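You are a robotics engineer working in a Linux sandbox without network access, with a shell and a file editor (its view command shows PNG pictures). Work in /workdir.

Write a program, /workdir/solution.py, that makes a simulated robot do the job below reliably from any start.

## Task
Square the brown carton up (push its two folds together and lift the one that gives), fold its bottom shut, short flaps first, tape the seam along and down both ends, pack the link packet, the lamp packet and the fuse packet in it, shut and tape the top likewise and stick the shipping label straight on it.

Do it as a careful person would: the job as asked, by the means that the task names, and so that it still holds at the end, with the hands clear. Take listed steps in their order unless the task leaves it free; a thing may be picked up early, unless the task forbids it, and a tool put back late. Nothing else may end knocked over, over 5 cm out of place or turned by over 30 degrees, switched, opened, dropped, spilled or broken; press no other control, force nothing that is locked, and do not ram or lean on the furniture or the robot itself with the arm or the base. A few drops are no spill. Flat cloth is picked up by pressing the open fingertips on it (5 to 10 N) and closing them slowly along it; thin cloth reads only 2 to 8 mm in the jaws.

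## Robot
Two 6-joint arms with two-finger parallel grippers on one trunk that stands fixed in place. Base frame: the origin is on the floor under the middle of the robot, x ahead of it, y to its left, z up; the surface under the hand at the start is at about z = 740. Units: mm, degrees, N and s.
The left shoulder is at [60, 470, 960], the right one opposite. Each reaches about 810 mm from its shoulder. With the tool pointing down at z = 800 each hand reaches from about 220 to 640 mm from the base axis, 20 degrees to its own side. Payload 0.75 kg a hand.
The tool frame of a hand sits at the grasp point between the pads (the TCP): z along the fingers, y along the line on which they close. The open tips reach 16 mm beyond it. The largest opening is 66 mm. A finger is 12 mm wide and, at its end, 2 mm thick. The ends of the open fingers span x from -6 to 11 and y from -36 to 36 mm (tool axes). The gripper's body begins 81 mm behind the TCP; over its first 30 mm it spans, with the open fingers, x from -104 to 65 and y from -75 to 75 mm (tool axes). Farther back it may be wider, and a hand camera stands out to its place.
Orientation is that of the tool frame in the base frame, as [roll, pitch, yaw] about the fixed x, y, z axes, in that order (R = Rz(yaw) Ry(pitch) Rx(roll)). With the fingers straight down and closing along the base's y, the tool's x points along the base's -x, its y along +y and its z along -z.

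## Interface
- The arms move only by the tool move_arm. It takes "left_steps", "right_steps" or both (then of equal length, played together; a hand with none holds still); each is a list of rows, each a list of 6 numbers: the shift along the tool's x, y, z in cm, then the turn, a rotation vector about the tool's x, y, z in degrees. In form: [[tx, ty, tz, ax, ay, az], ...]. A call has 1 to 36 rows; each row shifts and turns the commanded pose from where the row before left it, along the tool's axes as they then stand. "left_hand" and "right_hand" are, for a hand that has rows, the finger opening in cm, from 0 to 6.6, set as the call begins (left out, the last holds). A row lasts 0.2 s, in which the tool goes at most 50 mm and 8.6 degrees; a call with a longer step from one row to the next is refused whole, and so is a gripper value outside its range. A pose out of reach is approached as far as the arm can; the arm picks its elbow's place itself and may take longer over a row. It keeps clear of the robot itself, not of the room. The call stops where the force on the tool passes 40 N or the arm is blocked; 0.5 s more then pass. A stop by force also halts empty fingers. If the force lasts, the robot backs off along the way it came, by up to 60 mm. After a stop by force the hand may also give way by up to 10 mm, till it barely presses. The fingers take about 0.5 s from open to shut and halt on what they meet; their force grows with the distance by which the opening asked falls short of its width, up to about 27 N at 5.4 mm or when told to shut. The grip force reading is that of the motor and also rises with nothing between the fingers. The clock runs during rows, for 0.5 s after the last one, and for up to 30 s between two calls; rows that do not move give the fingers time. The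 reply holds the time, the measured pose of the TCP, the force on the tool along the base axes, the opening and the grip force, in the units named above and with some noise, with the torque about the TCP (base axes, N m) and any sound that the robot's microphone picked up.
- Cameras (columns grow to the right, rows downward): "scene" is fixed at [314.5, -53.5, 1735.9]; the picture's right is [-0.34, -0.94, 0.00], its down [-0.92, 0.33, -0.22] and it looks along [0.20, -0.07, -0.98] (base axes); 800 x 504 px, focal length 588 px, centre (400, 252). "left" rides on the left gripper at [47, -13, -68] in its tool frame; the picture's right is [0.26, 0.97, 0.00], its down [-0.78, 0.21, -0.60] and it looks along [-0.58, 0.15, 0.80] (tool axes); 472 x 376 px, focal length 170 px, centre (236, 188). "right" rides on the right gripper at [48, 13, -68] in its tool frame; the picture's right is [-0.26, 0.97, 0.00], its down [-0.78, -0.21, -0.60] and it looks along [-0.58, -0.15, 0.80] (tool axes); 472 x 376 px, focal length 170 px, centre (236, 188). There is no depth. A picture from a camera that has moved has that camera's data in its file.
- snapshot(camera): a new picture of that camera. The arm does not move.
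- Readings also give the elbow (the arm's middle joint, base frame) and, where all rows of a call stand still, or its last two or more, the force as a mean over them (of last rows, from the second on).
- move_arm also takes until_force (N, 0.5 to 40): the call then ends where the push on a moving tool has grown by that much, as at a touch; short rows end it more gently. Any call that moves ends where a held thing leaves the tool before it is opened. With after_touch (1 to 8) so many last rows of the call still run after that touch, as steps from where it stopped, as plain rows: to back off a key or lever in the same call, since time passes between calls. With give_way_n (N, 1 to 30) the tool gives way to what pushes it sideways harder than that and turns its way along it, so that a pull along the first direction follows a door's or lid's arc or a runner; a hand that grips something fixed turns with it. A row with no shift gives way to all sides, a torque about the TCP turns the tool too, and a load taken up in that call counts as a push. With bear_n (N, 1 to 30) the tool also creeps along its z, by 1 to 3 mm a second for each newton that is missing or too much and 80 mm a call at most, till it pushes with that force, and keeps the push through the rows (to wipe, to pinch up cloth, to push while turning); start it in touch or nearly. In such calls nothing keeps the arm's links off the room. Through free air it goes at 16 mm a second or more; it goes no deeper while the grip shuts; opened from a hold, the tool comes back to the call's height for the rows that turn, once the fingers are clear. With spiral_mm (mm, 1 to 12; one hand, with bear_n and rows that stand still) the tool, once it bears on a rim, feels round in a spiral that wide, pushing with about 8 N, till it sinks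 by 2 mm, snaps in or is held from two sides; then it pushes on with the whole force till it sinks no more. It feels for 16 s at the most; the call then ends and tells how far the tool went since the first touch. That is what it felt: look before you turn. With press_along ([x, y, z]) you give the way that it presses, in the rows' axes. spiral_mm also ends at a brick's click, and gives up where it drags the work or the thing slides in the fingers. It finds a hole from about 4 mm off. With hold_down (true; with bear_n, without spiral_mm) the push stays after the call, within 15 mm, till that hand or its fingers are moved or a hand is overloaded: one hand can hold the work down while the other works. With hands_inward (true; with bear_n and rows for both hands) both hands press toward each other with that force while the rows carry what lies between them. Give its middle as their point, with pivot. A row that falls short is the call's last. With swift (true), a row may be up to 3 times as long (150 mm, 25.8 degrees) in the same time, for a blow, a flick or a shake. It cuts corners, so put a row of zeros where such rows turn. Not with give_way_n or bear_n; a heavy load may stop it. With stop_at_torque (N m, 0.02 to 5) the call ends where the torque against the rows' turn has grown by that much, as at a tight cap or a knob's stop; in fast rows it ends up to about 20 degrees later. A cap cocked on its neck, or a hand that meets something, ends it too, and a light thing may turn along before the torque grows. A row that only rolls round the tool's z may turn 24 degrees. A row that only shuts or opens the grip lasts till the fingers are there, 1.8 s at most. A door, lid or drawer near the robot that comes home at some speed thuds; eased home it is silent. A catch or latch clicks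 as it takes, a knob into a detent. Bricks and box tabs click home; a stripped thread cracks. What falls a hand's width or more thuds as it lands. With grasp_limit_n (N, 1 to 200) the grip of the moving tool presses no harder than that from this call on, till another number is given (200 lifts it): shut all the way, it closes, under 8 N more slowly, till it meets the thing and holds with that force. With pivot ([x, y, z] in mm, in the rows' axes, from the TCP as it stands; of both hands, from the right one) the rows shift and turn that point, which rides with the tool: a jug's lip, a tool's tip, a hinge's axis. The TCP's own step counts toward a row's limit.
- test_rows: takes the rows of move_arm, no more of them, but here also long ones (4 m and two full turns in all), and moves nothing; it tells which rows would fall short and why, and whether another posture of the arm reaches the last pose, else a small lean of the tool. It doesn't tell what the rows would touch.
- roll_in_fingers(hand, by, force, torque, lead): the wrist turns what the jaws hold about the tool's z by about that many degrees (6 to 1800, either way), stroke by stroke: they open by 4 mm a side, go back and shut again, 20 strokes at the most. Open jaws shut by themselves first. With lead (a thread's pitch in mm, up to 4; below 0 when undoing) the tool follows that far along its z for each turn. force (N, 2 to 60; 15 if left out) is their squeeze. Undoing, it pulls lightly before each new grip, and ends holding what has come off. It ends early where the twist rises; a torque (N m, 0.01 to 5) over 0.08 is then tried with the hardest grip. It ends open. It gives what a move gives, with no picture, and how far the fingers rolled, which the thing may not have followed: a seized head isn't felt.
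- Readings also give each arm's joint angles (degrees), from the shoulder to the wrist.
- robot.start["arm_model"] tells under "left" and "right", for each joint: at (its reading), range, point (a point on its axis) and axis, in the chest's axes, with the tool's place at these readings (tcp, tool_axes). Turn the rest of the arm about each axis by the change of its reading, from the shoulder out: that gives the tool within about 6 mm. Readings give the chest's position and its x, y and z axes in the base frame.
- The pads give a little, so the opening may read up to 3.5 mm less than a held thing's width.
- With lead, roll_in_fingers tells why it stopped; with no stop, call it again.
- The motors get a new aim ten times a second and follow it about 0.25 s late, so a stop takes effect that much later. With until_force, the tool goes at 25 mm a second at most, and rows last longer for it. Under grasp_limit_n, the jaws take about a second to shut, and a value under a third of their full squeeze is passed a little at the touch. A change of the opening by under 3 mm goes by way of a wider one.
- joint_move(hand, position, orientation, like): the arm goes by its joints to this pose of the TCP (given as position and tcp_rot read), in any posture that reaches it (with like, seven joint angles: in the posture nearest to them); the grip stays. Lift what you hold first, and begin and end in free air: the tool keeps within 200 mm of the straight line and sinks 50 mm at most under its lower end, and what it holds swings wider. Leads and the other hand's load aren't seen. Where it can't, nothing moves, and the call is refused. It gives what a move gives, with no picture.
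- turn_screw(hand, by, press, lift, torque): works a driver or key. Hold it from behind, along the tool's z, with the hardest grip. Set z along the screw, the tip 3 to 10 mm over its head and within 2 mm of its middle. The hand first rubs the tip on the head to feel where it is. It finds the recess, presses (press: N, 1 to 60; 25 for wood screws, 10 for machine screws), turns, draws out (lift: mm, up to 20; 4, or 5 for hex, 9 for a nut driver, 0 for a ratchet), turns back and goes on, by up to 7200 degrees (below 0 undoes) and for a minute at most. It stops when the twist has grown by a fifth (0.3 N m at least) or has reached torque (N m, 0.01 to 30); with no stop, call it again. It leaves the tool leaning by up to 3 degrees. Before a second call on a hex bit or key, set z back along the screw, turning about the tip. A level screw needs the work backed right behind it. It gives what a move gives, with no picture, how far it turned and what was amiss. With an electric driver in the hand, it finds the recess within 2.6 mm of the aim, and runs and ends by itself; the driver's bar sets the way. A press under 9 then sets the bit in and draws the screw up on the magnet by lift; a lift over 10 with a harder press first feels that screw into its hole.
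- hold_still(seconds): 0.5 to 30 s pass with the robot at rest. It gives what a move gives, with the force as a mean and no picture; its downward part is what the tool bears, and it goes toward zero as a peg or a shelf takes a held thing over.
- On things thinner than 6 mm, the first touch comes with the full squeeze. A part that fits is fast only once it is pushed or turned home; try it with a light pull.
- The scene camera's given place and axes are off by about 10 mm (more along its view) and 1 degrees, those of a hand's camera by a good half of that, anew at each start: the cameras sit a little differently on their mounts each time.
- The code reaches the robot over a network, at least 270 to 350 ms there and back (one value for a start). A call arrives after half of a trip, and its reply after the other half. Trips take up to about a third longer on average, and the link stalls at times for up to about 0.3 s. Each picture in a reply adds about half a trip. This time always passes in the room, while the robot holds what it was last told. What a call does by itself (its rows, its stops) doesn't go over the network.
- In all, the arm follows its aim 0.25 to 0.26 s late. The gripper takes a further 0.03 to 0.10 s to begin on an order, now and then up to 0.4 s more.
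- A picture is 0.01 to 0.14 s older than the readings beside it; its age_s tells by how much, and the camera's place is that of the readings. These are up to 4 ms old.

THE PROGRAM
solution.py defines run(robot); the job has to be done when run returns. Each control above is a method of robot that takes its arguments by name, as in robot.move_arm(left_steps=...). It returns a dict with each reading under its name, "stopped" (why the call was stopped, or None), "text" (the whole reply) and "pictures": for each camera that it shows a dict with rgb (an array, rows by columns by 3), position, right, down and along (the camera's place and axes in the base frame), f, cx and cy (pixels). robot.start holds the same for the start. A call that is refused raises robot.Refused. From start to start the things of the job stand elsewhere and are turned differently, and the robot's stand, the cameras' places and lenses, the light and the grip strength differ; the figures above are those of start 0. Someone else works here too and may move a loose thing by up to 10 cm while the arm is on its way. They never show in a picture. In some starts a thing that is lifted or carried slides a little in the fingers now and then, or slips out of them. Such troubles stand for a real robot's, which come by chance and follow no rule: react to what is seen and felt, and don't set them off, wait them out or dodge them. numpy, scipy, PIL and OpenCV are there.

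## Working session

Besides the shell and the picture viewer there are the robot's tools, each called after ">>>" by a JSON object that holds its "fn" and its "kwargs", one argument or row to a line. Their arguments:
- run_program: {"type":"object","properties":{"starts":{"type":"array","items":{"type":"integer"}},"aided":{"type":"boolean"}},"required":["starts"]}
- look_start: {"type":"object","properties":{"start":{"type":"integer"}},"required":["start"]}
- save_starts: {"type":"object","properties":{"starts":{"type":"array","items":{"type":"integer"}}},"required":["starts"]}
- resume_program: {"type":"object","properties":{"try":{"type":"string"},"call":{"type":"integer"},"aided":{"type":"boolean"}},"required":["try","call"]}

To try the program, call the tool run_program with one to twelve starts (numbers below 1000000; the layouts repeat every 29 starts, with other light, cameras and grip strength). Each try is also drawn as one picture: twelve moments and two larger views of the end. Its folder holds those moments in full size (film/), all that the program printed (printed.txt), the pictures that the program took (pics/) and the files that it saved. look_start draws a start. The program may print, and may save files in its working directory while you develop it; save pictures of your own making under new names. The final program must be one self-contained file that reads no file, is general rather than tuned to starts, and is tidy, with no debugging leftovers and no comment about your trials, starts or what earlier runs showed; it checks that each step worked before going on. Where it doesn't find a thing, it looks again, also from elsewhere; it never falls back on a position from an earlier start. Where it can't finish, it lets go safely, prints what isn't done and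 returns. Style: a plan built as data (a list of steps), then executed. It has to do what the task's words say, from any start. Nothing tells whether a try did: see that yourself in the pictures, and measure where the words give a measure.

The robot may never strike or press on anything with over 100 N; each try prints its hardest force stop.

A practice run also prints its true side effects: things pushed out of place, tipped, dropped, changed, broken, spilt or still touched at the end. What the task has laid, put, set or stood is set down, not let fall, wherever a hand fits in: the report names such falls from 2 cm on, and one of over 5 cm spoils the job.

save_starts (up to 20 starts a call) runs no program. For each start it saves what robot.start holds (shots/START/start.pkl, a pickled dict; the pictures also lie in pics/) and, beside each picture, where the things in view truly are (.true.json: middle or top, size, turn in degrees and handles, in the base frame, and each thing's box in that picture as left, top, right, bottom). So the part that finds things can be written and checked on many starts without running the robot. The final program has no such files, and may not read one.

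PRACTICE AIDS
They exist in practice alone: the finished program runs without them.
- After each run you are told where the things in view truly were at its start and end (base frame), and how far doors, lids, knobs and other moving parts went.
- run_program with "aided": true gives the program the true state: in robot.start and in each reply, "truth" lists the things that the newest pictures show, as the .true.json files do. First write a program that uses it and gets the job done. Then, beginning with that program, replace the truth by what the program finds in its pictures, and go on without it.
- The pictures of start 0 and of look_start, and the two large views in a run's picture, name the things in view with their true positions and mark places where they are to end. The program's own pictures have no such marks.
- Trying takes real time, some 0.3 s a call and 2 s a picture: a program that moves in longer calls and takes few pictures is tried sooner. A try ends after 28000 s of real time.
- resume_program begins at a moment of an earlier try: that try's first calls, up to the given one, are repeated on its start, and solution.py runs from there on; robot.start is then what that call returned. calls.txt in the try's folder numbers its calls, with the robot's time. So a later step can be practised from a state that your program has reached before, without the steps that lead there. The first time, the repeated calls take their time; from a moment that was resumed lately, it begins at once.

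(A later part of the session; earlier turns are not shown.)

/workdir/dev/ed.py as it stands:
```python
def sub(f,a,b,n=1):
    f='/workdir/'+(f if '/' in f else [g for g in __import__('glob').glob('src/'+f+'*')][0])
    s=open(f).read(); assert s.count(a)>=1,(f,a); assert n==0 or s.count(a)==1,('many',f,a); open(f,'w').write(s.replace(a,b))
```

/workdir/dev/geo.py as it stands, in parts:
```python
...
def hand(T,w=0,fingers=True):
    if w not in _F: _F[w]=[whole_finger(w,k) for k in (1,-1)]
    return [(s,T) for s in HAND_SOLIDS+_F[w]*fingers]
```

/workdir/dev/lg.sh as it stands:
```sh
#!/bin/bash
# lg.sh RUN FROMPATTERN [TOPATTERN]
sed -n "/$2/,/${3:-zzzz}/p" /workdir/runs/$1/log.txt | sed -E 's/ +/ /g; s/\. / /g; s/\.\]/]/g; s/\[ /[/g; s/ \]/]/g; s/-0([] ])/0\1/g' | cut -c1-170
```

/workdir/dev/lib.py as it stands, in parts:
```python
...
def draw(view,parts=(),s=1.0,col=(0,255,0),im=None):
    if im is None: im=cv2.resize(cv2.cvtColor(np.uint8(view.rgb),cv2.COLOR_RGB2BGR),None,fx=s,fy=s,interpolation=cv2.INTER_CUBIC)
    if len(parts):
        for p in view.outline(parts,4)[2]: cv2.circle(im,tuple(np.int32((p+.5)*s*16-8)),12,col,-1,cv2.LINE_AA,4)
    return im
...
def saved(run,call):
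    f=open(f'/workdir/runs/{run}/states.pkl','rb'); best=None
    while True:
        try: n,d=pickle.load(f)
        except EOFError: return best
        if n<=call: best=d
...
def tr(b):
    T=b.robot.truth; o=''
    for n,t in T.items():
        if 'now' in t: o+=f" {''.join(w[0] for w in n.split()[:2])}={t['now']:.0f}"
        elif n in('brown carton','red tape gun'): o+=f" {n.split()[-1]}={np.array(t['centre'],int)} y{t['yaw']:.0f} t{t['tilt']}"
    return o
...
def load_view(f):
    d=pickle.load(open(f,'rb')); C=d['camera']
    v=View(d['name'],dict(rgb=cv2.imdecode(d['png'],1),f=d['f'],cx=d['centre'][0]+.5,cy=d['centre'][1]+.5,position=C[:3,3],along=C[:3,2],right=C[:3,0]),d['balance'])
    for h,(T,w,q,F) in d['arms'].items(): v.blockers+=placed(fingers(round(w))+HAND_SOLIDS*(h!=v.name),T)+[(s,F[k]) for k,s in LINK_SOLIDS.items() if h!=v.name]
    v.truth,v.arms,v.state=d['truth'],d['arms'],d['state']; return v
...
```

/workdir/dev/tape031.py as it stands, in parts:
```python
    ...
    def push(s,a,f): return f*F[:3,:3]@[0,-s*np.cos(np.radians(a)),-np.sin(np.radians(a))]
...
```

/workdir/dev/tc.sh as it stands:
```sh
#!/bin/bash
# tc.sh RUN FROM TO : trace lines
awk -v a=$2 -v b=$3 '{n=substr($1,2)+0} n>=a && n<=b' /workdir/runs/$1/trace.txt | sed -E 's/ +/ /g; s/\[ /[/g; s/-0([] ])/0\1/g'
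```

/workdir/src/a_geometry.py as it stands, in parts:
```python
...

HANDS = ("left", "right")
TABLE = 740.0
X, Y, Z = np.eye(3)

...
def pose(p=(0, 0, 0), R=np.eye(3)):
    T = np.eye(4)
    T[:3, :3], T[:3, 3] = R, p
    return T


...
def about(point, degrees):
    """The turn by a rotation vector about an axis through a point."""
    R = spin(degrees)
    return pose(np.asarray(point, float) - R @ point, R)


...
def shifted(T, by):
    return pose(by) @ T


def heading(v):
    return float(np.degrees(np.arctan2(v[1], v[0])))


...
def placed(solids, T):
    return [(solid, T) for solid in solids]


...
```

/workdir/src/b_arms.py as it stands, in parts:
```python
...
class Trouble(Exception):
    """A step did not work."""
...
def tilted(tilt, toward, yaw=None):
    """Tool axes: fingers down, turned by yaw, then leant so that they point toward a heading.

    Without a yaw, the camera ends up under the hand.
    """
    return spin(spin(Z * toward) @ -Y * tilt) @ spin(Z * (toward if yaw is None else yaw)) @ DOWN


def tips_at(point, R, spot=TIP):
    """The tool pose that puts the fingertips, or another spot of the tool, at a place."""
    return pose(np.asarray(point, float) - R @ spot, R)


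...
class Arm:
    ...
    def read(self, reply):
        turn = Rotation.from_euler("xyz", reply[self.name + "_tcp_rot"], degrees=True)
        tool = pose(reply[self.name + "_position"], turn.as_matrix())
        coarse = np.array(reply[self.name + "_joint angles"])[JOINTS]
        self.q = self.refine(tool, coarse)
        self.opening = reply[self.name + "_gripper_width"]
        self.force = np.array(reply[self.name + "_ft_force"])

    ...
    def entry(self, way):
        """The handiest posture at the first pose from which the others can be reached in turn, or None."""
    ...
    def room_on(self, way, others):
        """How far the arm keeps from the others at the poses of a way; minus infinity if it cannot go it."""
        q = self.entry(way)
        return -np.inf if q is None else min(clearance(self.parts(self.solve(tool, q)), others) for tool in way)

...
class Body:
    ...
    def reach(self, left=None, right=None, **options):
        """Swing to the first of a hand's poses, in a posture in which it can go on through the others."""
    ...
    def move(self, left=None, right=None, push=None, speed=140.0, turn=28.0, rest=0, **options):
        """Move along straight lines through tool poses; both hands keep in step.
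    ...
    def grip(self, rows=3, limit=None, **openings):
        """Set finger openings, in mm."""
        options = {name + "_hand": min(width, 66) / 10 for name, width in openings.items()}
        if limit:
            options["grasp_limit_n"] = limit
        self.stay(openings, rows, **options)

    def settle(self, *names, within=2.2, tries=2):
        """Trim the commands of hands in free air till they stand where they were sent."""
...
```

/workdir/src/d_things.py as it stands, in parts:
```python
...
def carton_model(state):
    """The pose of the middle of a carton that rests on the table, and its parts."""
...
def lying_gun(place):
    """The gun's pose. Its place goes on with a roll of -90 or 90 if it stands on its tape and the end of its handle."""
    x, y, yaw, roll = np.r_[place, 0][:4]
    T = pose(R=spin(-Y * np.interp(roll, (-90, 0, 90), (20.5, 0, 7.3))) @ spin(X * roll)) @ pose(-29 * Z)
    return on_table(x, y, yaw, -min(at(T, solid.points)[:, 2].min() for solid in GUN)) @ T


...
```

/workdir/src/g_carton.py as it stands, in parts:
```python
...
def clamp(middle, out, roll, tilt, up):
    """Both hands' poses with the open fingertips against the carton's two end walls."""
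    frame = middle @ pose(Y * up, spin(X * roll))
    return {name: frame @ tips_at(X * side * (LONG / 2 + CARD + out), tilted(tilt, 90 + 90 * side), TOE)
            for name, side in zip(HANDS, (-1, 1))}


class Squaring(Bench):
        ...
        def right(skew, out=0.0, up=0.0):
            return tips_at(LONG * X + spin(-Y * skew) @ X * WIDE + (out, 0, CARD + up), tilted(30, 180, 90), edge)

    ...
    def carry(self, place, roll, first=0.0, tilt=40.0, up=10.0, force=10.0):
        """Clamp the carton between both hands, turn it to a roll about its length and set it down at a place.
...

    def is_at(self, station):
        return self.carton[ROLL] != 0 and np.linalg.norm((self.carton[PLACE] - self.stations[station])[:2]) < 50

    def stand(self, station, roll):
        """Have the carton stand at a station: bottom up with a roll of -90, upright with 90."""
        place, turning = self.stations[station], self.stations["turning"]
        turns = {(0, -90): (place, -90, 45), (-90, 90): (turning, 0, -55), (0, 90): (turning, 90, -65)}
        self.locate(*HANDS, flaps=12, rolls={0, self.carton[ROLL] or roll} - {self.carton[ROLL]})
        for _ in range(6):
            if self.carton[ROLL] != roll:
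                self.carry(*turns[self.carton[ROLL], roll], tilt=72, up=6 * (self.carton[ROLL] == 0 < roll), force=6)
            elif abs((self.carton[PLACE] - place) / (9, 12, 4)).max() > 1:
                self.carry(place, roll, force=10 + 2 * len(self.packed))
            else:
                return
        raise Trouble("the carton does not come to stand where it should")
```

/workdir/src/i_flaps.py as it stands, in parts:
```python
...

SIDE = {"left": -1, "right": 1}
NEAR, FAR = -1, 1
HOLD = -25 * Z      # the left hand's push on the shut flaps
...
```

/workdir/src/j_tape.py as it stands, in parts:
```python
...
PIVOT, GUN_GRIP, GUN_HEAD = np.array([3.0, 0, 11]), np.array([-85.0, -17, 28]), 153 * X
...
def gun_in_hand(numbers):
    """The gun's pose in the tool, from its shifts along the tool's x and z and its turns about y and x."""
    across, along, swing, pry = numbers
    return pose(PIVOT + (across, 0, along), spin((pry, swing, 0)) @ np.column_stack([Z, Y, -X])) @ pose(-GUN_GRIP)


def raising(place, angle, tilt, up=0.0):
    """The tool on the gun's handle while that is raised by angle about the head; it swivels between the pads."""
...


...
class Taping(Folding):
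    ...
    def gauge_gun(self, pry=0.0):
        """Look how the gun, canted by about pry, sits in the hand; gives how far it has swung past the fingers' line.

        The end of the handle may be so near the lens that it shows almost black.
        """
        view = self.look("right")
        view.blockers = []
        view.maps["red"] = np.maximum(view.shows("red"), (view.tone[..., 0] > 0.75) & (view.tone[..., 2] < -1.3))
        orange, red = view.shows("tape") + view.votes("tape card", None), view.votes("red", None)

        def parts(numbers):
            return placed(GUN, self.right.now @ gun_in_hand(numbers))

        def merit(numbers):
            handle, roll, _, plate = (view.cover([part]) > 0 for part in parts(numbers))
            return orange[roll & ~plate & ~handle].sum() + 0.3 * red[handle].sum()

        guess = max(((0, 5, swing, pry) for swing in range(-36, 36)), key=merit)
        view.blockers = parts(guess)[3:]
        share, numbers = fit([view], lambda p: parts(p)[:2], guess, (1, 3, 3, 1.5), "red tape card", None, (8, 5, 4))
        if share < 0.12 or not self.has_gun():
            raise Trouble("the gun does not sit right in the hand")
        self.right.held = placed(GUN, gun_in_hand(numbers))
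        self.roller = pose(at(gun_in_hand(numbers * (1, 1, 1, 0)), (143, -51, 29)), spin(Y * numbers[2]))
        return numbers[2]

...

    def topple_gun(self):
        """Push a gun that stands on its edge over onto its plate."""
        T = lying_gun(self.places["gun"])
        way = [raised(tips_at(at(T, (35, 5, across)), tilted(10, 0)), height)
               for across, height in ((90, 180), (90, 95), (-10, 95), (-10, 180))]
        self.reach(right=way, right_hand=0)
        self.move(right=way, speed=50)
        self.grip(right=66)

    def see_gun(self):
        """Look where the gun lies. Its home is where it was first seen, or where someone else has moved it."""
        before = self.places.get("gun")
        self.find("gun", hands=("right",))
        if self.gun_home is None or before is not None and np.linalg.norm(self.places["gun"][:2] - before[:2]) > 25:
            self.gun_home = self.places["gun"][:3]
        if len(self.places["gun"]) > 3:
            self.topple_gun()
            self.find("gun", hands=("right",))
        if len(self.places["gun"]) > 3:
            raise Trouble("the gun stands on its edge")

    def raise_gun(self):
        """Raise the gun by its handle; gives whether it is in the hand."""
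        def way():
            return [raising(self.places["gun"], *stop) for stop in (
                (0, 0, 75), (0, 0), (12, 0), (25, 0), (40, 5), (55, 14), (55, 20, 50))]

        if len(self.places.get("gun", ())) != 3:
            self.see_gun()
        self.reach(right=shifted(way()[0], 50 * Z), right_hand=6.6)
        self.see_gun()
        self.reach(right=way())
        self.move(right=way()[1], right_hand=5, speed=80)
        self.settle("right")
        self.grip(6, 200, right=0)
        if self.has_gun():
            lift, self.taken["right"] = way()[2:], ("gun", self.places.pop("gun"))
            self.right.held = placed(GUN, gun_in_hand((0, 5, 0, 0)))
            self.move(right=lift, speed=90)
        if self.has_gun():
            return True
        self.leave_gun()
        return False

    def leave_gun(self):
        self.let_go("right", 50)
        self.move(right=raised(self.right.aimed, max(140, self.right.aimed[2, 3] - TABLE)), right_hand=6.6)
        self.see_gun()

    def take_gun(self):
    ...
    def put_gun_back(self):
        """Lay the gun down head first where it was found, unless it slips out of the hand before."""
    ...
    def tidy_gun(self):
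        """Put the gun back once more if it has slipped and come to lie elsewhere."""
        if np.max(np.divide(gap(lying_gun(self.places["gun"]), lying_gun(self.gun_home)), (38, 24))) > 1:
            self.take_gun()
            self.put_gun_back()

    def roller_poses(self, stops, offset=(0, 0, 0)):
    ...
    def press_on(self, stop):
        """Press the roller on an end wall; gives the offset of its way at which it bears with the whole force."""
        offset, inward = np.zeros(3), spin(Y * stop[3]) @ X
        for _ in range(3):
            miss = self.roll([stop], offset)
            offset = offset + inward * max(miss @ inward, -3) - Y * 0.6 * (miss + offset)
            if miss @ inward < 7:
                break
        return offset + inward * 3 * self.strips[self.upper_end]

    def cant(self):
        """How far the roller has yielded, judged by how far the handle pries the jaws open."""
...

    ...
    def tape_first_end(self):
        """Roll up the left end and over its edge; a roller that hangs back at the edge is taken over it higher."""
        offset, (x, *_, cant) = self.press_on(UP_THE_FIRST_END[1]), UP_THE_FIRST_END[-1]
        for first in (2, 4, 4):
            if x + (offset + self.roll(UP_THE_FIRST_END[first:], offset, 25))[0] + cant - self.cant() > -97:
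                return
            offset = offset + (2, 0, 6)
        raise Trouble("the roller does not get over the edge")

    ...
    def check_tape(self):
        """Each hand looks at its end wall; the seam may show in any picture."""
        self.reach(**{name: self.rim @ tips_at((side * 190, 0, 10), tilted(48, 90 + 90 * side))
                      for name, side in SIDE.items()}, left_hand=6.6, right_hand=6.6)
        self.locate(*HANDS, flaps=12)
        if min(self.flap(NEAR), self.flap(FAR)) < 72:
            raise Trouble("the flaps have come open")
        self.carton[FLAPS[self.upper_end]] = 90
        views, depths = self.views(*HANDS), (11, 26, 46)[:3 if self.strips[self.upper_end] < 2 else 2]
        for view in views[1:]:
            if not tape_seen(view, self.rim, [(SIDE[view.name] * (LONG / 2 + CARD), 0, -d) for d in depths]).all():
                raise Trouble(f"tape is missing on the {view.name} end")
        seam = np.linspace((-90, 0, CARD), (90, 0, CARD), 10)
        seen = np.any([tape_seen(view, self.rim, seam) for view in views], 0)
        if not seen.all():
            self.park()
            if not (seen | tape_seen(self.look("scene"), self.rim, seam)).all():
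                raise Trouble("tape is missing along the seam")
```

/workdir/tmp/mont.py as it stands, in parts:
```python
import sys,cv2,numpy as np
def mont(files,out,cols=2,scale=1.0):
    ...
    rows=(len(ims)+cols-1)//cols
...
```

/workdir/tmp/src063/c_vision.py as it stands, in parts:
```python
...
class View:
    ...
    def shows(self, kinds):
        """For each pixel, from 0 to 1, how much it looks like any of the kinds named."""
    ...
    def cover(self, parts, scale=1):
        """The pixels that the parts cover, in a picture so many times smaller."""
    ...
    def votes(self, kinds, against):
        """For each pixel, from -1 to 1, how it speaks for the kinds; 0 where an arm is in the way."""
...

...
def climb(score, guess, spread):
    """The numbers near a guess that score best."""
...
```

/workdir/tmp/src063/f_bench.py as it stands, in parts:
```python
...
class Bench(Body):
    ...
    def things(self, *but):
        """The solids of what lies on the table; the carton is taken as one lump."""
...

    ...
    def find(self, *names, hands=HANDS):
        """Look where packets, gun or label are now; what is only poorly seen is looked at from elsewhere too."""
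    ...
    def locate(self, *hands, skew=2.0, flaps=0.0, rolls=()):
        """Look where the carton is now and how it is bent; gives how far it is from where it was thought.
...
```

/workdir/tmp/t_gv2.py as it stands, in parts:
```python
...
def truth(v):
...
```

```bash
cd /workdir && cp -r src tmp/src064 && cat > tmp/e1.py <<'E'
import sys; sys.path.insert(0,'dev')
from ed import sub
s=open('src/j_tape.py').read()
a=s.index('    def topple_gun(self):'); b=s.index('        self.reach(right=way())\n        self.move(right=way()[1], right_hand=5')
s=s[:a]+'''    def see_gun(self):
        """Look where the gun lies. Its home is where it was first seen, or where someone else has moved it."""
        before = self.places.get("gun")
        self.find("gun", hands=("right",))
        if self.gun_home is None or before is not None and np.linalg.norm(self.places["gun"][:2] - before[:2]) > 25:
            self.gun_home = self.places["gun"][:3]

    def lay_gun_flat(self):
        """If the gun has come to stand on its edge, take it by the handle and lean it over onto its plate."""
        def leaning(yaw, most):
            T = lying_gun(self.places["gun"])
            tool = tips_at(at(T, GUN_GRIP) - 8 * Z, tilted(0, self.places["gun"][2] + yaw))
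            foot, axis = np.r_[at(T, (35, 5, 6))[:2], TABLE], np.cross(T[:3, 2], Z)
            arc = [about(foot, axis * angle) @ tool for angle in np.linspace(0, most, 6)]
            return [shifted(tool, 90 * Z), *arc, arc[-1] @ pose(-70 * Z)]

        for _ in range(3):
            if "gun" not in self.places:
                self.see_gun()
            if len(self.places["gun"]) == 3:
                return
            way = max(itertools.starmap(leaning, itertools.product((0, 180), (52, 40))),
                      key=lambda way: min(15, self.right.room_on(way, self.things("gun"))))
            self.reach(right=way, right_hand=6.6)
            self.move(right=way[1], speed=80)
            self.settle("right")
            self.grip(6, 200, right=0)
            del self.places["gun"]
            self.move(right=way[2:-1])
            self.grip(right=56)
            self.move(right=[way[-1], shifted(way[0], 50 * Z)], speed=80)
            self.grip(right=66)
        raise Trouble("the gun stands on its edge")

    def raise_gun(self):
        """Raise the gun by its handle; gives whether it is in the hand."""
        def way():
            return [raising(self.places["gun"][:3], *stop) for stop in (
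                (0, 0, 75), (0, 0), (12, 0), (25, 0), (40, 5), (55, 14), (55, 20, 50))]

        if "gun" in self.places:
            self.reach(right=shifted(way()[0], 50 * Z), right_hand=6.6)
        self.see_gun()
        self.lay_gun_flat()
'''+s[b:]
open('src/j_tape.py','w').write(s)
sub('j','''right_hand=6.6)
        self.see_gun()

    def take_gun''','''right_hand=6.6)
        with contextlib.suppress(Trouble):
            self.see_gun()

    def take_gun''')
sub('j','''        if np.max(np.divide(gap(lying_gun(self.places["gun"]), lying_gun(self.gun_home)), (38, 24))) > 1:
            self.take_gun()
            self.put_gun_back()
''','''        for _ in range(3):
            self.lay_gun_flat()
            if np.max(np.divide(gap(lying_gun(self.places["gun"]), lying_gun(self.gun_home)), (38, 24))) < 1:
                return
            self.take_gun()
            self.put_gun_back()
        raise Trouble("the gun does not come to lie where it was")
''')
sub('j','''        for first in (2, 4, 4):''','''        offset = offset - X * 1.5 * max(0, self.cant() - 32)
        for first in (2, 4, 4):''')
sub('i','''SIDE = {"left": -1, "right": 1}
''','')
sub('a','''HANDS = ("left", "right")
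''','''HANDS = ("left", "right")
SIDE = {"left": -1, "right": 1}
''')
sub('g','for name, side in zip(HANDS, (-1, 1))}','for name, side in SIDE.items()}')
sub('g','''    def is_at(self, station):''','''    def slide_open(self, place):
        """While both its ends are open the carton is too limp to clamp: slide it square by its upper short flaps."""
        def way(name, tilt):
            side, states = SIDE[name], np.linspace(self.carton, np.r_[place, -90, 92, np.zeros(8)], 7)
            poses = [tips_at(at(T, (WIDE / 2, -52, -CARD / 2)), tilted(tilt, heading(side * T[:3, 0])))
                     for _, T in (carton_model(state)[1][6 - side] for state in states)]
            return [poses[0] @ pose(-70 * Z), *poses, poses[-1] @ pose(-70 * Z)]

        def ways(part):
            return {name: way(name, tilt)[part] for name, tilt in tilts.items()}

        tilts = {name: tilt for name, arm in self.arms.items() for tilt in (52, 45, 35, 20)
                 if arm.entry([shifted(tool, (5, -8, 0)) for tool in way(name, tilt)]) is not None}
        if not tilts:
            raise Trouble("the carton stands out of reach")
        self.reach(**ways(slice(None)), left_hand=6.6, right_hand=6.6)
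        if self.locate(*HANDS, skew=4) > 20:
            raise Trouble("the carton has moved")
        self.move(**ways(0), **{name + "_hand": 4 for name in tilts})
        self.move(**ways(1), speed=60)
        self.settle(*tilts)
        self.grip(4, 200, **dict.fromkeys(tilts, 0))
        self.move(**ways(slice(2, -1)), speed=40, turn=15, rest=2)
        self.settle(*tilts, within=4, tries=1)
        self.grip(**dict.fromkeys(tilts, 40))
        self.move(**ways(-1), speed=80)
        self.grip(**dict.fromkeys(tilts, 66))
        self.carton[PLACE], self.carton[SKEW] = place, 88
        self.locate(*HANDS, skew=8)

    def is_at(self, station):''')
sub('g','''        self.reach(**ways(slice(None)), left_hand=6.6, right_hand=6.6)''','''        self.reach(**ways(slice(None)), **{name + "_hand": 6.6 for name in tilts})''')
sub('g','''            elif abs((self.carton[PLACE] - place) / (9, 12, 4)).max() > 1:
                self.carry(place, roll, force=10 + 2 * len(self.packed))
            else:
                return
''','''            elif abs((self.carton[:SKEW + 1] - (*place, roll, 90)) / (9, 12, 5, 1, 9)).max() < 1:
                return
            elif self.creased:
                self.carry(place, roll, force=10 + 2 * len(self.packed))
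            else:
                self.slide_open(place)
''')
E
python tmp/e1.py && cat tmp/t_g.py && for r in runs/06[0-4]_*; do [ -f $r/log.txt ] && grep -h "loc carry:2\(1\|0\)\|loc stand" $r/log.txt | sed -E 's/.*\[ *([-0-9. ]+)\].*/\1/' ; done | awk '{print $4,$5}' | sort | uniq -c | sort -k2,2 -k3,3n | awk '{printf "%s/%s:%s  ",$2,$3,$1}'
```

```text
import sys; sys.path.insert(0,'/workdir/dev')
from lib import *
run=sys.argv[1]; ims=[]
for n in map(int,sys.argv[2:]):
    f=glob.glob(f'/workdir/runs/{run}/v{n:03d}_*.pkl')[0]; v=load_view(f); a=saved(run,n+1)['arms']['right']
    im=draw(v,[(s,v.arms['right'][0]@T) for s,T in a.held]); im=np.uint8(255*(im/255.)**.7); im=cv2.resize(im,(472,376)); cv2.putText(im,str(n),(3,14),0,.5,(0,255,255),1); ims.append(im); print(n,a.held[0][1][:3,3])
mont(ims,'/workdir/tmp/m.png',3)
/:87  -90./64.:1  -90./65.:10  -90./66.:12  -90./67.:6  -90./84.:1  -90./85.:1  -90./86.:1  -90./87.:4  -90./88.:11  -90./89.:21  -90./90.:7  -90./91.:3  -90./92.:1  0./87.:7  0./88.:29  0./89.:13  0./90.:6  0./91.:1  0./92.:3  90./86.:1  90./87.:27  90./88.:65  90./89.:88  90./90.:15  
```

```bash
cd /workdir && cat src/c_vision.py | sed -n 1,222p
```

```text
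# ---------------------------------------------------------------- seeing

# Colours as (log red/green, log blue/green), less those of the blue table: pale end, deep end, spread.
COLOURS = {"table": ((0.0, 0.0), (-0.01, 0.01), 0.15), "grey": ((0.2, -0.21), (0.21, -0.22), 0.12),
           "card": ((0.38, -0.49), (0.43, -0.57), 0.145), "tape": ((0.52, -0.78), (0.66, -1.25), 0.125),
           "fuse": ((0.65, -0.7), (0.77, -0.9), 0.13), "lamp": ((0.35, -1.0), (0.39, -2.0), 0.17),
           "link": ((0.58, 0.13), (0.9, 0.45), 0.22), "red": ((0.85, -0.22), (1.7, -0.42), 0.22)}


def camera_pose(picture):
    return pose(picture["position"], aim(picture["along"], x=np.array(picture["right"])))


def sample(image, pixels):
    pixels = np.clip(np.nan_to_num(pixels, nan=-9), -9, 9999).astype(np.float32)
    return cv2.remap(image, pixels[..., 0], pixels[..., 1], cv2.INTER_LINEAR, borderMode=cv2.BORDER_CONSTANT)


class View:
    """A picture, its camera, and what colour each pixel has."""

    def __init__(self, name, picture, balance=None):
        self.name = name
        self.rgb = picture["rgb"].astype(np.float32)
        self.f, self.centre = picture["f"], np.array([picture["cx"], picture["cy"]]) - 0.5
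        self.size = np.array(self.rgb.shape[1::-1])
        self.given = self.camera = camera_pose(picture)
        self.q, self.blockers, self.maps = None, [], {}
        log = np.log(cv2.GaussianBlur(self.rgb, (0, 0), 0.7) + 4)
        tone = np.dstack([log[..., 0] - log[..., 1], log[..., 2] - log[..., 1], log.max(2)])
        self.balance = np.array([-0.16, 0.15, 4.65]) if balance is None else balance
        for spread in (0.16, 0.08, 0.05):
            blue = (np.linalg.norm(tone[..., :2] - self.balance[:2], axis=2) < spread) & (tone[..., 2] > 3.9)
            if blue.sum() > 3000:
                self.balance = np.median(tone[blue], 0)
        self.tone = (tone - self.balance).astype(np.float32)

    def shows(self, kinds):
        """For each pixel, from 0 to 1, how much it looks like any of the kinds named."""
        if kinds not in self.maps:
            light = self.tone[..., 2]
            if " " in kinds:
                value = np.max([self.shows(kind) for kind in kinds.split()], 0)
            elif kinds == "white":
                value = self.shows("grey") * np.clip((light - 0.1) / 0.15, 0, 1)
            elif kinds == "dark":
                value = np.clip((-light - 0.35) / 0.2, 0, 1) * (1 - self.shows("card tape link"))
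            else:
                pale, deep, spread = map(np.float32, COLOURS[kinds])
                colour, run = self.tone[..., :2] - pale, deep - pale
                off = np.linalg.norm(colour - np.clip(colour @ run / (run @ run), 0, 1)[..., None] * run, axis=2)
                value = np.clip(2.5 - 2 * off / spread, 0, 1) * np.clip((light + 1.7) / 0.3, 0, 1)
            self.maps[kinds] = value.astype(np.float32)
        return self.maps[kinds]

    def project(self, points, camera=None):
        p = at(inv(self.camera if camera is None else camera), points)
        return p[..., :2] / np.maximum(p[..., 2:], 1e-3) * self.f + self.centre

    def rays(self, pixels):
        flat = np.column_stack([(pixels - self.centre) / self.f, np.ones(len(pixels))])
        return unit(flat) @ self.camera[:3, :3].T

    def holds(self, pixels, margin=3):
        return ((pixels > margin) & (pixels < self.size - 1 - margin)).all(-1)

    def cover(self, parts, scale=1):
        """The pixels that the parts cover, in a picture so many times smaller."""
        mask, back = np.zeros(self.size[::-1] // scale, np.uint8), inv(self.camera)
        for solid, T in parts:
            points = at(back @ T, solid.points)
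            if points[:, 2].min() < 15:
                points = at(back @ T, solid.skin)
                points = points[points[:, 2] > 15]
            if len(points) > 2:
                pixels = (points[:, :2] / points[:, 2:] * self.f + self.centre + 0.5) / scale - 0.5
                cv2.fillConvexPoly(mask, cv2.convexHull(np.int32(pixels * 16)), 1, shift=4)
        return mask

    def votes(self, kinds, against):
        """For each pixel, from -1 to 1, how it speaks for the kinds; 0 where an arm is in the way."""
        if "free" not in self.maps:
            self.maps["free"] = 1 - np.float32(self.cover(self.blockers))
        return (self.shows(kinds) - (self.shows(against) if against else 1 - self.shows(kinds))) * self.maps["free"]

    def outline(self, parts, spacing=5.0):
        """Points on the outline of the parts: part index, place on it, pixel and outward normal."""
        eye, rows = self.camera[:3, 3], [np.zeros((0, 13))]
        for i, (solid, T) in enumerate(parts):
            for a, b in solid.outline(at(inv(T), eye)):
                n = max(1, int(np.linalg.norm(b - a) / spacing))
                local = a + (b - a) * ((np.arange(n) + 0.5) / n)[:, None]
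                inner = local + 0.01 * (solid.points.mean(0) - local)
                rows.append(np.column_stack([np.full(n, i), local, at(T, local),
                                             at(T, local + unit(b - a)), at(T, inner)]))
        rows = np.vstack(rows)
        rows = rows[self.holds(self.project(rows[:, 4:7]))]
        pixel, onward, inner = (self.project(rows[:, k:k + 3]) for k in (4, 7, 10))
        normal = unit(onward - pixel)[:, ::-1] * (1, -1)
        normal *= -np.sign(((inner - pixel) * normal).sum(1))[:, None]
        clear = np.ones(len(rows), bool)
        for out in (0.3, 3.0):
            clear &= np.isinf(cast(parts, eye, self.rays(pixel + out * normal)))
        if self.blockers:
            away = np.linalg.norm(rows[:, 4:7] - eye, axis=1)
            for out in (-4.0, 4.0):
                clear &= cast(self.blockers, eye, self.rays(pixel + out * normal)) > away
        return rows[clear, 0].astype(int), rows[clear, 1:4], pixel[clear], normal[clear]

    def marks(self, parts, inside, outside, reach, spacing=5.0):
        """Where the outline is really seen, within reach pixels: like outline, with the share found."""
        index, local, pixel, normal = self.outline(parts, spacing)
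        if not len(index):
            return index, local, pixel, normal, 0
        along = np.arange(-reach - 4, reach + 4.1, 0.5)
        line = pixel[:, None] + along[None, :, None] * normal[:, None]
        own = sample(self.shows(inside), line)
        other = sample(self.shows(outside) if outside else 1 - self.shows(inside), line)
        k = np.arange(8, len(along) - 8)
        step = np.mean([other[:, k + j] - other[:, k - j] for j in range(1, 7)], 0)
        score = np.minimum(step, np.max([own[:, k - j] for j in range(3, 9)], 0)) - 0.15 * abs(along[k]) / reach
        shift, found = along[k[score.argmax(1)]], score.max(1) > 0.45
        for _ in range(2):
            strip = sample(self.rgb, pixel[:, None] + (shift[:, None] + np.arange(-2.5, 2.6, 0.5))[..., None] * normal[:, None])
            if inside != "white":
                strip = strip - strip.mean(2, keepdims=True)
            change = strip[:, -1:] - strip[:, :1]
            share = ((strip - strip[:, :1]) * change).sum(2) / ((change ** 2).sum(2) + 1e-3)
            shift = shift + np.clip(2.75 - 0.5 * share.sum(1), -1, 1)
        seen = pixel + shift[:, None] * normal
        found &= self.holds(seen)
        return index[found], local[found], seen[found], normal[found], len(found)


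def misses(view, poses, marks, camera=None):
    """Pixels by which the marked outline points miss where they were seen."""
    index, local, seen, normal, _ = marks
    T = np.asarray(poses)[index]
    points = np.einsum("nij,nj->ni", T[:, :3, :3], local) + T[:, :3, 3]
    return ((view.project(points, camera) - seen) * normal).sum(1)


def robust(residual, x, scale, rounds=4):
    """Gauss-Newton steps on pixel misses that heed outliers little; x is in units of its spread."""
    for _ in range(rounds):
        miss = residual(x)
        J = np.column_stack([(residual(x + 1e-3 * e) - miss) * 1e3 for e in np.eye(len(x))])
        weight = 0.15 / scale ** 2 / (1 + (miss / scale) ** 2)
        x = x - np.linalg.solve(J.T @ (J * weight[:, None]) + np.eye(len(x)), J.T @ (weight * miss) + x)
    return x


def fit(views, build, guess, spread, inside, outside="table", reaches=(8, 5, 3)):
    """Fit a model's numbers to its outline; gives the share of the outline that agrees, and them."""
    guess, spread = np.asarray(guess, float), np.asarray(spread, float)
    x = np.zeros(len(guess))
    for reach in reaches:
        marks = [view.marks(build(guess + x * spread), inside, outside, reach) for view in views]

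        def residual(x, marks=marks):
            poses = [T for _, T in build(guess + x * spread)]
            return np.concatenate([misses(view, poses, m) for view, m in zip(views, marks)])
        x = robust(residual, x, reach / 4, 3)
    return (abs(residual(x)) < 1.5).sum() / max(40, sum(m[-1] for m in marks)), guess + x * spread


def best_fit(views, build, guesses, *how):
    return max((fit(views, build, guess, *how) for guess in guesses), key=lambda found: found[0])


def climb(score, guess, spread):
    """The numbers near a guess that score best."""
    guess, spread = np.asarray(guess, float), np.asarray(spread, float)
    x, best = np.zeros(len(guess)), score(guess)
    for step in (1.0, 1.0, 0.5, 0.5, 0.25, 0.25, 0.12, 0.12):
        for move in np.eye(len(x))[spread > 0] * step:
            for way in (move, -move):
                while (tried := score(guess + (x + way) * spread) - 0.002 * abs(x + way).sum()) > best:
                    x, best = x + way, tried
    return guess + x * spread


def align(views, build, guess, spread, inside, outside):
    """Bring a model's numbers near their true values by what it covers in the pictures."""
    votes = [cv2.resize(view.votes(inside, outside), view.size // 2, interpolation=cv2.INTER_AREA)
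             / (view.cover(build(guess), 2).sum() + 200.0) for view in views]

    def score(numbers):
        parts = build(numbers)
        return sum(vote[view.cover(parts, 2) > 0].sum() for view, vote in zip(views, votes))

    return climb(score, guess, spread)


def search(views, kinds, height, shape, yaws, area, against="table"):
    """Places and turns on the table at which a flat shape, given as polygons, fits a colour: the best first."""
    cell = 4.0
    xs, ys = np.arange(*area[0], cell), np.arange(*area[1], cell)
    grid = np.stack(np.broadcast_arrays(xs[None, :], ys[:, None], TABLE + height), -1)
    votes = np.array([sample(view.votes(kinds, against), view.project(grid)) for view in views])
    evidence = (votes.sum(0) / np.maximum(abs(votes).sum(0), 1)).astype(np.float32)
    half = int(max(np.linalg.norm(p, axis=1).max() for p in shape) / cell) + 5
    scores = []
    for yaw in yaws:
        stamp = np.zeros((2 * half + 1, 2 * half + 1), np.float32)
        for polygon in shape:
            cv2.fillPoly(stamp, [np.int32((polygon @ spin(Z * yaw)[:2, :2].T / cell + half) * 16)], 1, shift=4)
        rim = cv2.dilate(stamp, np.ones((7, 7))) - stamp
        scores.append(cv2.filter2D(evidence, -1, 0.6 * stamp / stamp.sum() - 0.4 * rim / rim.sum(),
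                                   borderType=cv2.BORDER_CONSTANT))
    scores, found = np.array(scores), []
    for _ in range(3):
        turn, row, column = np.unravel_index(scores.argmax(), scores.shape)
        found.append(np.array([xs[column], ys[row], yaws[turn]]))
        scores[:, np.linalg.norm(grid - grid[row, column], axis=2) < 70] = -1
    return found


def oblong(xs, ys):
    return np.array([(xs[0], ys[0]), (xs[1], ys[0]), (xs[1], ys[1]), (xs[0], ys[1])], float)
```

```bash
cd /workdir && dev/lg.sh 064_start123 "STEP 8" "STEP 9" | grep -v "loc " ; nproc; grep -l "true swing" runs/*/log.txt | tail -30 | tr '\n' ' '
```

```text
STEP 8 shut and tape its top call 447 t 796
DO stand taping 90 call 447 t 796
DO fold_shorts call 464 t 823
DO fold_far call 468 t 834
DO fold_near call 488 t 870
DO take_gun call 507 t 901
[510] find gun[495 -522 7] [0.2]
[517] gun _gun:191 roller [-81.5 -34 228.3] swing -21.7 w21.6
[519] gun _gun:191 roller [19 -34 243.6] swing 4.2 w21.6
DO lay_tape call 520 t 924
[522] gun _gun:191 roller [35.1 -34 241.4] swing 8.2 w21.6
[524] gun _gun:191 roller [59.7 -34 236.8] swing 14.6 w21.6
[541] gun _gun:191 roller [57.4 -34 237.4] swing 14.0 w22.5
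DO put_gun_back call 550 t 997
[556] find gun[501 -522 7] [0.21]
DO check_tape call 556 t 1010
 at ['check_tape:262'] 562
Trying to shut and tape its top: the flaps have come open.
DO stand taping 90 call 569 t 1036
DO fold_shorts call 585 t 1058
DO fold_far call 585 t 1058
DO fold_near call 592 t 1075
DO take_gun call 610 t 1104
[613] find gun[500 -522 7] [0.2]
[620] gun _gun:191 roller [-83.6 -34 225.2] swing -21.8 w21.6
[622] gun _gun:191 roller [19.8 -34 244.8] swing 4.4 w21.9
DO lay_tape call 623 t 1127
[625] gun _gun:191 roller [22.1 -34 244.4] swing 4.9 w21.6
[627] gun _gun:191 roller [23.3 -34 243.4] swing 5.1 w21.6
 [631] heard: rip
 [632] heard: snap, rip, rip
[643] gun _gun:191 roller [11 -34 245.9] swing 2.1 w22.2
 [644] heard: rip, rip, rip, rip, rip, rip
 [647] heard: rip
 [648] heard: rip, snap, rip
 [649] heard: snap
DO put_gun_back call 652 t 1195
[658] find gun[489 -521 8] [0.2]
DO check_tape call 658 t 1207
STEP 9 lay the label on call 667 t 1216
2
runs/055_start9/log.txt runs/058_start10/log.txt runs/058_start11/log.txt runs/058_start12/log.txt runs/058_start15/log.txt runs/058_start16/log.txt runs/058_start17/log.txt runs/058_start18/log.txt runs/058_start29/log.txt runs/058_start34/log.txt runs/058_start4/log.txt runs/058_start7/log.txt runs/059_start10/log.txt runs/059_start11/log.txt runs/059_start12/log.txt runs/059_start14/log.txt runs/059_start15/log.txt runs/059_start16/log.txt runs/059_start17/log.txt runs/059_start3/log.txt runs/059_start4/log.txt runs/059_start7/log.txt runs/062_start19/log.txt runs/062_start23/log.txt runs/062_start25/log.txt runs/062_start26/log.txt runs/062_start27/log.txt runs/062_start28/log.txt runs/062_start38/log.txt runs/062_start39/log.txt 
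```

```bash
cd /workdir && cat > tmp/t_gg.py <<'E'
import sys; sys.path.insert(0,'/workdir/dev')
from lib import *
import re
def gauge(view,now,pry,mode):
    view.blockers=[]
    view.maps["red"] = np.maximum(view.shows("red"), (view.tone[..., 0] > 0.75) & (view.tone[..., 2] < -1.3))
    orange, red = view.shows("tape") + view.votes("tape card", None), view.votes("red", None)
    def parts(n): return placed(GUN, now @ gun_in_hand(n))
    def merit(n):
        handle, roll, _, plate = (view.cover([part]) > 0 for part in parts(n))
        return orange[roll & ~plate & ~handle].sum() + 0.3 * red[handle].sum()
    if mode==0: guess = max(((0, 5, swing, pry) for swing in range(-36, 36)), key=merit)
    else: guess = max(itertools.product((-6,0,6),range(-25,56,10),range(-36,36,3),(pry,)), key=merit); guess=climb(merit,guess,(3,6,3,0))
    view.blockers = parts(guess)[3:]
    share, n = fit([view], lambda p: parts(p)[:2], guess, (1, 3, 3, 1.5), "red tape card", None, (8, 5, 4))
    return share,n,np.array(guess),merit(guess),parts(n)
ims=[]
for run in sys.argv[1:]:
    calls=[int(m) for m in re.findall(r'^\[(\d+)\] gun ',open(f'runs/{run}/log.txt').read(),re.M)]
    for n in calls:
        f=f'/workdir/runs/{run}/v{n:03d}_right.pkl'; v=load_view(f); now,w=v.arms['right'][:2]; pry=-7*(saved(run,n)['arms']['right'].push[2]<-5)
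        o=f'{run[4:]} {n} p{pry}'
        for mode in (0,1):
            s,p,g,m,P=gauge(load_view(f),now,pry,mode); o+=f' | {s:.2f} {p[:3].round()} m{m:.0f}'
            t=v.truth.get('red tape gun')
            if t: o+=f" e{(at(gun_in_hand(p),[0,0,29])-at(inv(now),t['centre'])).round()}"
        im=draw(v,P); im=np.uint8(255*(im/255.)**.7); cv2.putText(im,str(n),(3,14),0,.5,(0,255,255),1); ims.append(im)
        print(re.sub(r' +',' ',o).replace('. ',' ').replace('.]',']'))
mont(ims[-10:-4],'/workdir/tmp/m.png',3)
E
python tmp/t_gg.py 062_start19 062_start23 064_start123
```

```text
start19 203 p0 | 0.58 [ -1 4 -10] m7193 e[ 5 -1 -0] | 0.62 [ -2 5 -10] m7321 e[ 4 -1 0]
start19 205 p0 | 0.50 [-1 6 5] m6448 e[ 5 -1 0] | 0.48 [0 9 3] m6799 e[ 3 -1 3]
start19 208 p0 | 0.59 [-1 6 5] m7528 e[ 4 -0 2] | 0.44 [-1 9 5] m7670 e[4 0 5]
start19 210 p0 | 0.55 [-1 6 5] m7242 e[ 2 -0 2] | 0.55 [-0 8 4] m7455 e[2 0 5]
start19 229 p-7 | 0.49 [-0 7 4] m8085 e[ 3 -1 1] | 0.45 [2 7 3] m8439 e[ 4 -1 1]
start19 456 p0 | 0.65 [ -0 3 -12] m7445 e[ 3 -1 1] | 0.59 [ -0 2 -11] m7882 e[ 4 -1 -1]
start19 458 p0 | 0.54 [-0 6 4] m6954 e[ 3 -1 3] | 0.46 [2 5 3] m7091 e[ 3 -1 2]
start19 461 p0 | 0.53 [-0 7 7] m7458 e[ 4 -0 2] | 0.58 [1 9 7] m7758 e[4 1 5]
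start19 463 p0 | 0.60 [-0 7 7] m6877 e[ 2 -1 2] | 0.52 [3 8 6] m7392 e[ 3 -1 3]
start19 482 p-7 | 0.55 [0 8 6] m7619 e[ 4 -1 1] | 0.45 [ 3 11 5] m8491 e[4 0 4]
start23 239 p0 | 0.44 [ 1 6 -7] m8373 e[ 4 1 -1] | 0.48 [ 1 6 -7] m8617 e[ 5 1 -1]
start23 241 p0 | 0.33 [1 6 0] m6935 e[ 3 0 -1] | 0.36 [ 3 11 -1] m7963 e[3 1 4]
start23 244 p0 | 0.61 [2 6 2] m8518 e[5 1 1] | 0.56 [2 9 1] m9333 e[5 2 4]
start23 246 p0 | 0.40 [1 6 2] m7208 e[5 2 1] | 0.31 [ 7 9 -1] m8210 e[6 2 4]
start23 263 p-7 | 0.53 [1 7 0] m8484 e[6 1 1] | 0.51 [2 7 0] m9568 e[6 1 1]
start23 330 p0 | 0.43 [ 1 5 -4] m7894 e[ 5 1 -1] | 0.41 [ 2 7 -4] m8441 e[4 1 1]
start23 332 p0 | 0.39 [ 1 5 -4] m7656 e[ 4 0 -2] | 0.40 [ 1 10 -4] m8331 e[4 1 3]
start23 334 p0 | 0.38 [1 5 3] m7104 e[ 6 1 -2] | 0.42 [ 2 10 1] m7982 e[4 1 4]
start23 337 p0 | 0.57 [1 6 2] m8519 e[6 2 1] | 0.58 [ 2 10 2] m9223 e[6 2 5]
start23 339 p0 | 0.41 [1 5 2] m7331 e[5 1 0] | 0.34 [ 7 8 -1] m8102 e[6 2 3]
start23 358 p-7 | 0.52 [1 6 1] m8731 e[ 6 1 -1] | 0.51 [2 7 1] m9749 e[ 6 1 -0]
start23 584 p0 | 0.35 [ 1 5 -7] m8475 e[2 1 0] | 0.45 [ 2 5 -5] m8888 e[5 1 0]
start23 586 p0 | 0.24 [1 4 3] m7555 e[ 5 0 -1] | 0.34 [ 4 8 -1] m8326 e[2 1 3]
start23 589 p0 | 0.52 [2 5 2] m7957 e[5 1 1] | 0.56 [2 9 2] m8607 e[5 1 5]
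start23 591 p0 | 0.31 [1 6 3] m7166 e[4 1 2] | 0.31 [ 7 7 -1] m7966 e[5 1 3]
start23 610 p-7 | 0.43 [2 6 1] m8155 e[6 1 1] | 0.52 [3 6 0] m9081 e[6 0 0]
start123 221 p0 | 0.40 [ -1 2 -20] m5509 | 0.40 [ -1 2 -20] m6047
start123 223 p0 | 0.42 [1 5 3] m6604 | 0.47 [0 9 2] m6917
start123 226 p0 | 0.58 [1 5 3] m8329 | 0.56 [1 6 3] m8470
start123 228 p0 | 0.48 [1 7 4] m6362 | 0.43 [ 2 10 3] m7162
start123 243 p-7 | 0.53 [0 9 2] m7223 | 0.43 [2 9 2] m8507
start123 517 p0 | 0.40 [ 1 6 -22] m6357 | 0.47 [ 2 2 -21] m6918
start123 519 p0 | 0.24 [0 5 4] m6438 | 0.43 [3 9 1] m7309
start123 522 p0 | 0.29 [1 5 8] m7264 | 0.58 [ 5 12 6] m8524
start123 524 p0 | 0.14 [ 0 5 15] m4560 | 0.51 [ 7 16 6] m6797
start123 541 p-7 | 0.16 [ 0 5 14] m4860 | 0.51 [ 6 19 5] m7922
start123 620 p0 | 0.41 [ -1 3 -22] m5499 | 0.47 [ -1 1 -22] m6082
start123 622 p0 | 0.44 [0 6 4] m7025 | 0.43 [1 7 4] m7160
start123 625 p0 | 0.60 [0 6 5] m8513 | 0.57 [1 6 5] m8590
start123 627 p0 | 0.45 [1 5 5] m6832 | 0.31 [6 8 2] m7271
start123 643 p-7 | 0.48 [1 7 2] m7419 | 0.39 [3 8 1] m8394
```

View /workdir/tmp/m.png

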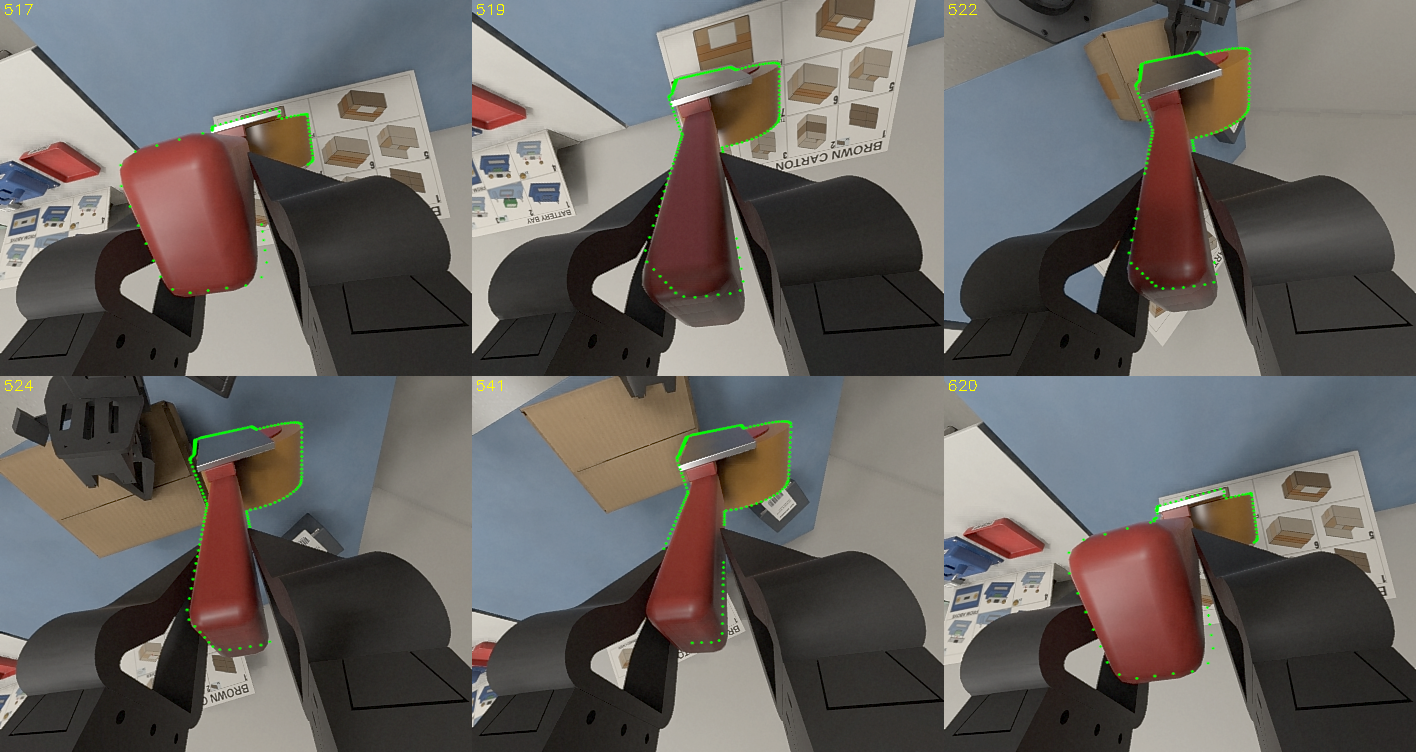

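```bash
cd /workdir && cat > tmp/e2.py <<'E'
import sys; sys.path.insert(0,'dev')
from ed import sub
sub('j','''        guess = max(((0, 5, swing, pry) for swing in range(-36, 36)), key=merit)
        view.blockers = parts(guess)[3:]
        share, numbers = fit([view], lambda p: parts(p)[:2], guess, (1, 3, 3, 1.5), "red tape card", None, (8, 5, 4))
''','''        def fitted(guess):
            view.blockers = parts(guess)[3:]
            return fit([view], lambda p: parts(p)[:2], guess, (1, 3, 3, 1.5), "red tape card", None, (8, 5, 4))

        share, numbers = fitted(max(((0, 5, swing, pry) for swing in range(-36, 36)), key=merit))
        if share < 0.4:
            guesses = itertools.product((-6, 0, 6), range(-25, 56, 10), range(-36, 36, 3), [pry])
            slid = fitted(climb(merit, max(guesses, key=merit), (3, 6, 3, 0)))
            if slid[0] > share + 0.15:
                share, numbers = slid
''')
E
python tmp/e2.py; dev/tc.sh 064_start38 232 270; ls runs/064_start38/v2[3-6]*
```

```text
[233] follow:333 l [460 117 846] e[-1 2 -4] F[0 1 2] w66 
[234] peel_label:67 l [490 102 820] e[1 1 2] F[-5 4 2] w24 
[235] peel_label:69 l [519 84 814] e[0 -2 1] F[-5 4 3] w24 
[236] peel_label:71 l [521 83 821] e[2 -3 8] F[-4 3 4] w0 
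[237] peel_label:73 l [429 129 925] e[-1 -2 0] F[0 0 -6] w0 
[239] recover:18 r [323 -560 1005] e[-2 0 1] F[1 1 0] w66 
[240] withdraw:468 l [429 129 926] e[-1 -2 1] F[0 -3 -3] w0 r [323 -560 1005] e[-2 0 1] F[-3 1 0] w66 
[241] withdraw:477 l [406 144 997] e[1 0 1] F[0 -1 -4] w0 
[242] withdraw:477 r [325 -560 1091] e[0 0 -3] F[-4 2 -4] w66 
[243] follow:333 l [430 131 930] e[1 0 -1] F[-2 3 2] w0 
[244] put_label_back:79 l [516 84 816] e[-3 -1 -3] F[-5 4 2] w0 
[245] let_go:35 l [519 84 817] e[0 -1 -2] F[0 0 -2] w24 
[246] put_label_back:81 l [429 129 932] e[-1 -2 1] F[0 0 -4] w24 
[247] follow:333 l [447 142 961] e[1 -1 0] F[0 0 -4] w24 r [328 -561 1069] e[1 0 -1] F[2 1 2] w66 
[249] follow:333 l [325 380 1006] e[0 0 2] F[0 0 -4] w24 r [325 -560 1002] e[0 0 -2] F[2 0 2] w66 
[253] follow:333 l [316 190 993] e[1 0 -1] F[-4 6 -2] w66 r [326 -480 984] e[1 0 0] F[5 -1 1] w66 
[257] follow:333 l [400 232 1003] e[1 0 0] F[-4 3 -1] w66 r [438 -440 1002] e[-1 1 -1] F[-6 1 -2] w66 
[261] follow:333 l [305 21 1045] e[0 -1 1] F[-2 2 0] w66 r [418 -643 963] e[1 1 -1] F[1 0 2] w66 
runs/064_start38/v231_scene.pkl
runs/064_start38/v232_left.pkl
runs/064_start38/v250_scene.pkl
runs/064_start38/v251_left.pkl
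runs/064_start38/v252_right.pkl
runs/064_start38/v254_scene.pkl
runs/064_start38/v255_left.pkl
runs/064_start38/v256_right.pkl
runs/064_start38/v258_scene.pkl
runs/064_start38/v259_left.pkl
runs/064_start38/v260_right.pkl
runs/064_start38/v262_scene.pkl
runs/064_start38/v263_left.pkl
runs/064_start38/v264_right.pkl
```

```bash
cd /workdir && python - <<'E'
import sys; sys.path.insert(0,'dev')
from lib import *
ims=[cv2.resize(draw(load_view(f'runs/064_start38/{f}.pkl')),(472,340)) for f in ('v232_left','v251_left','v263_left')]
mont(ims,'tmp/m.png',3)
E
```

```text
(no output)
```

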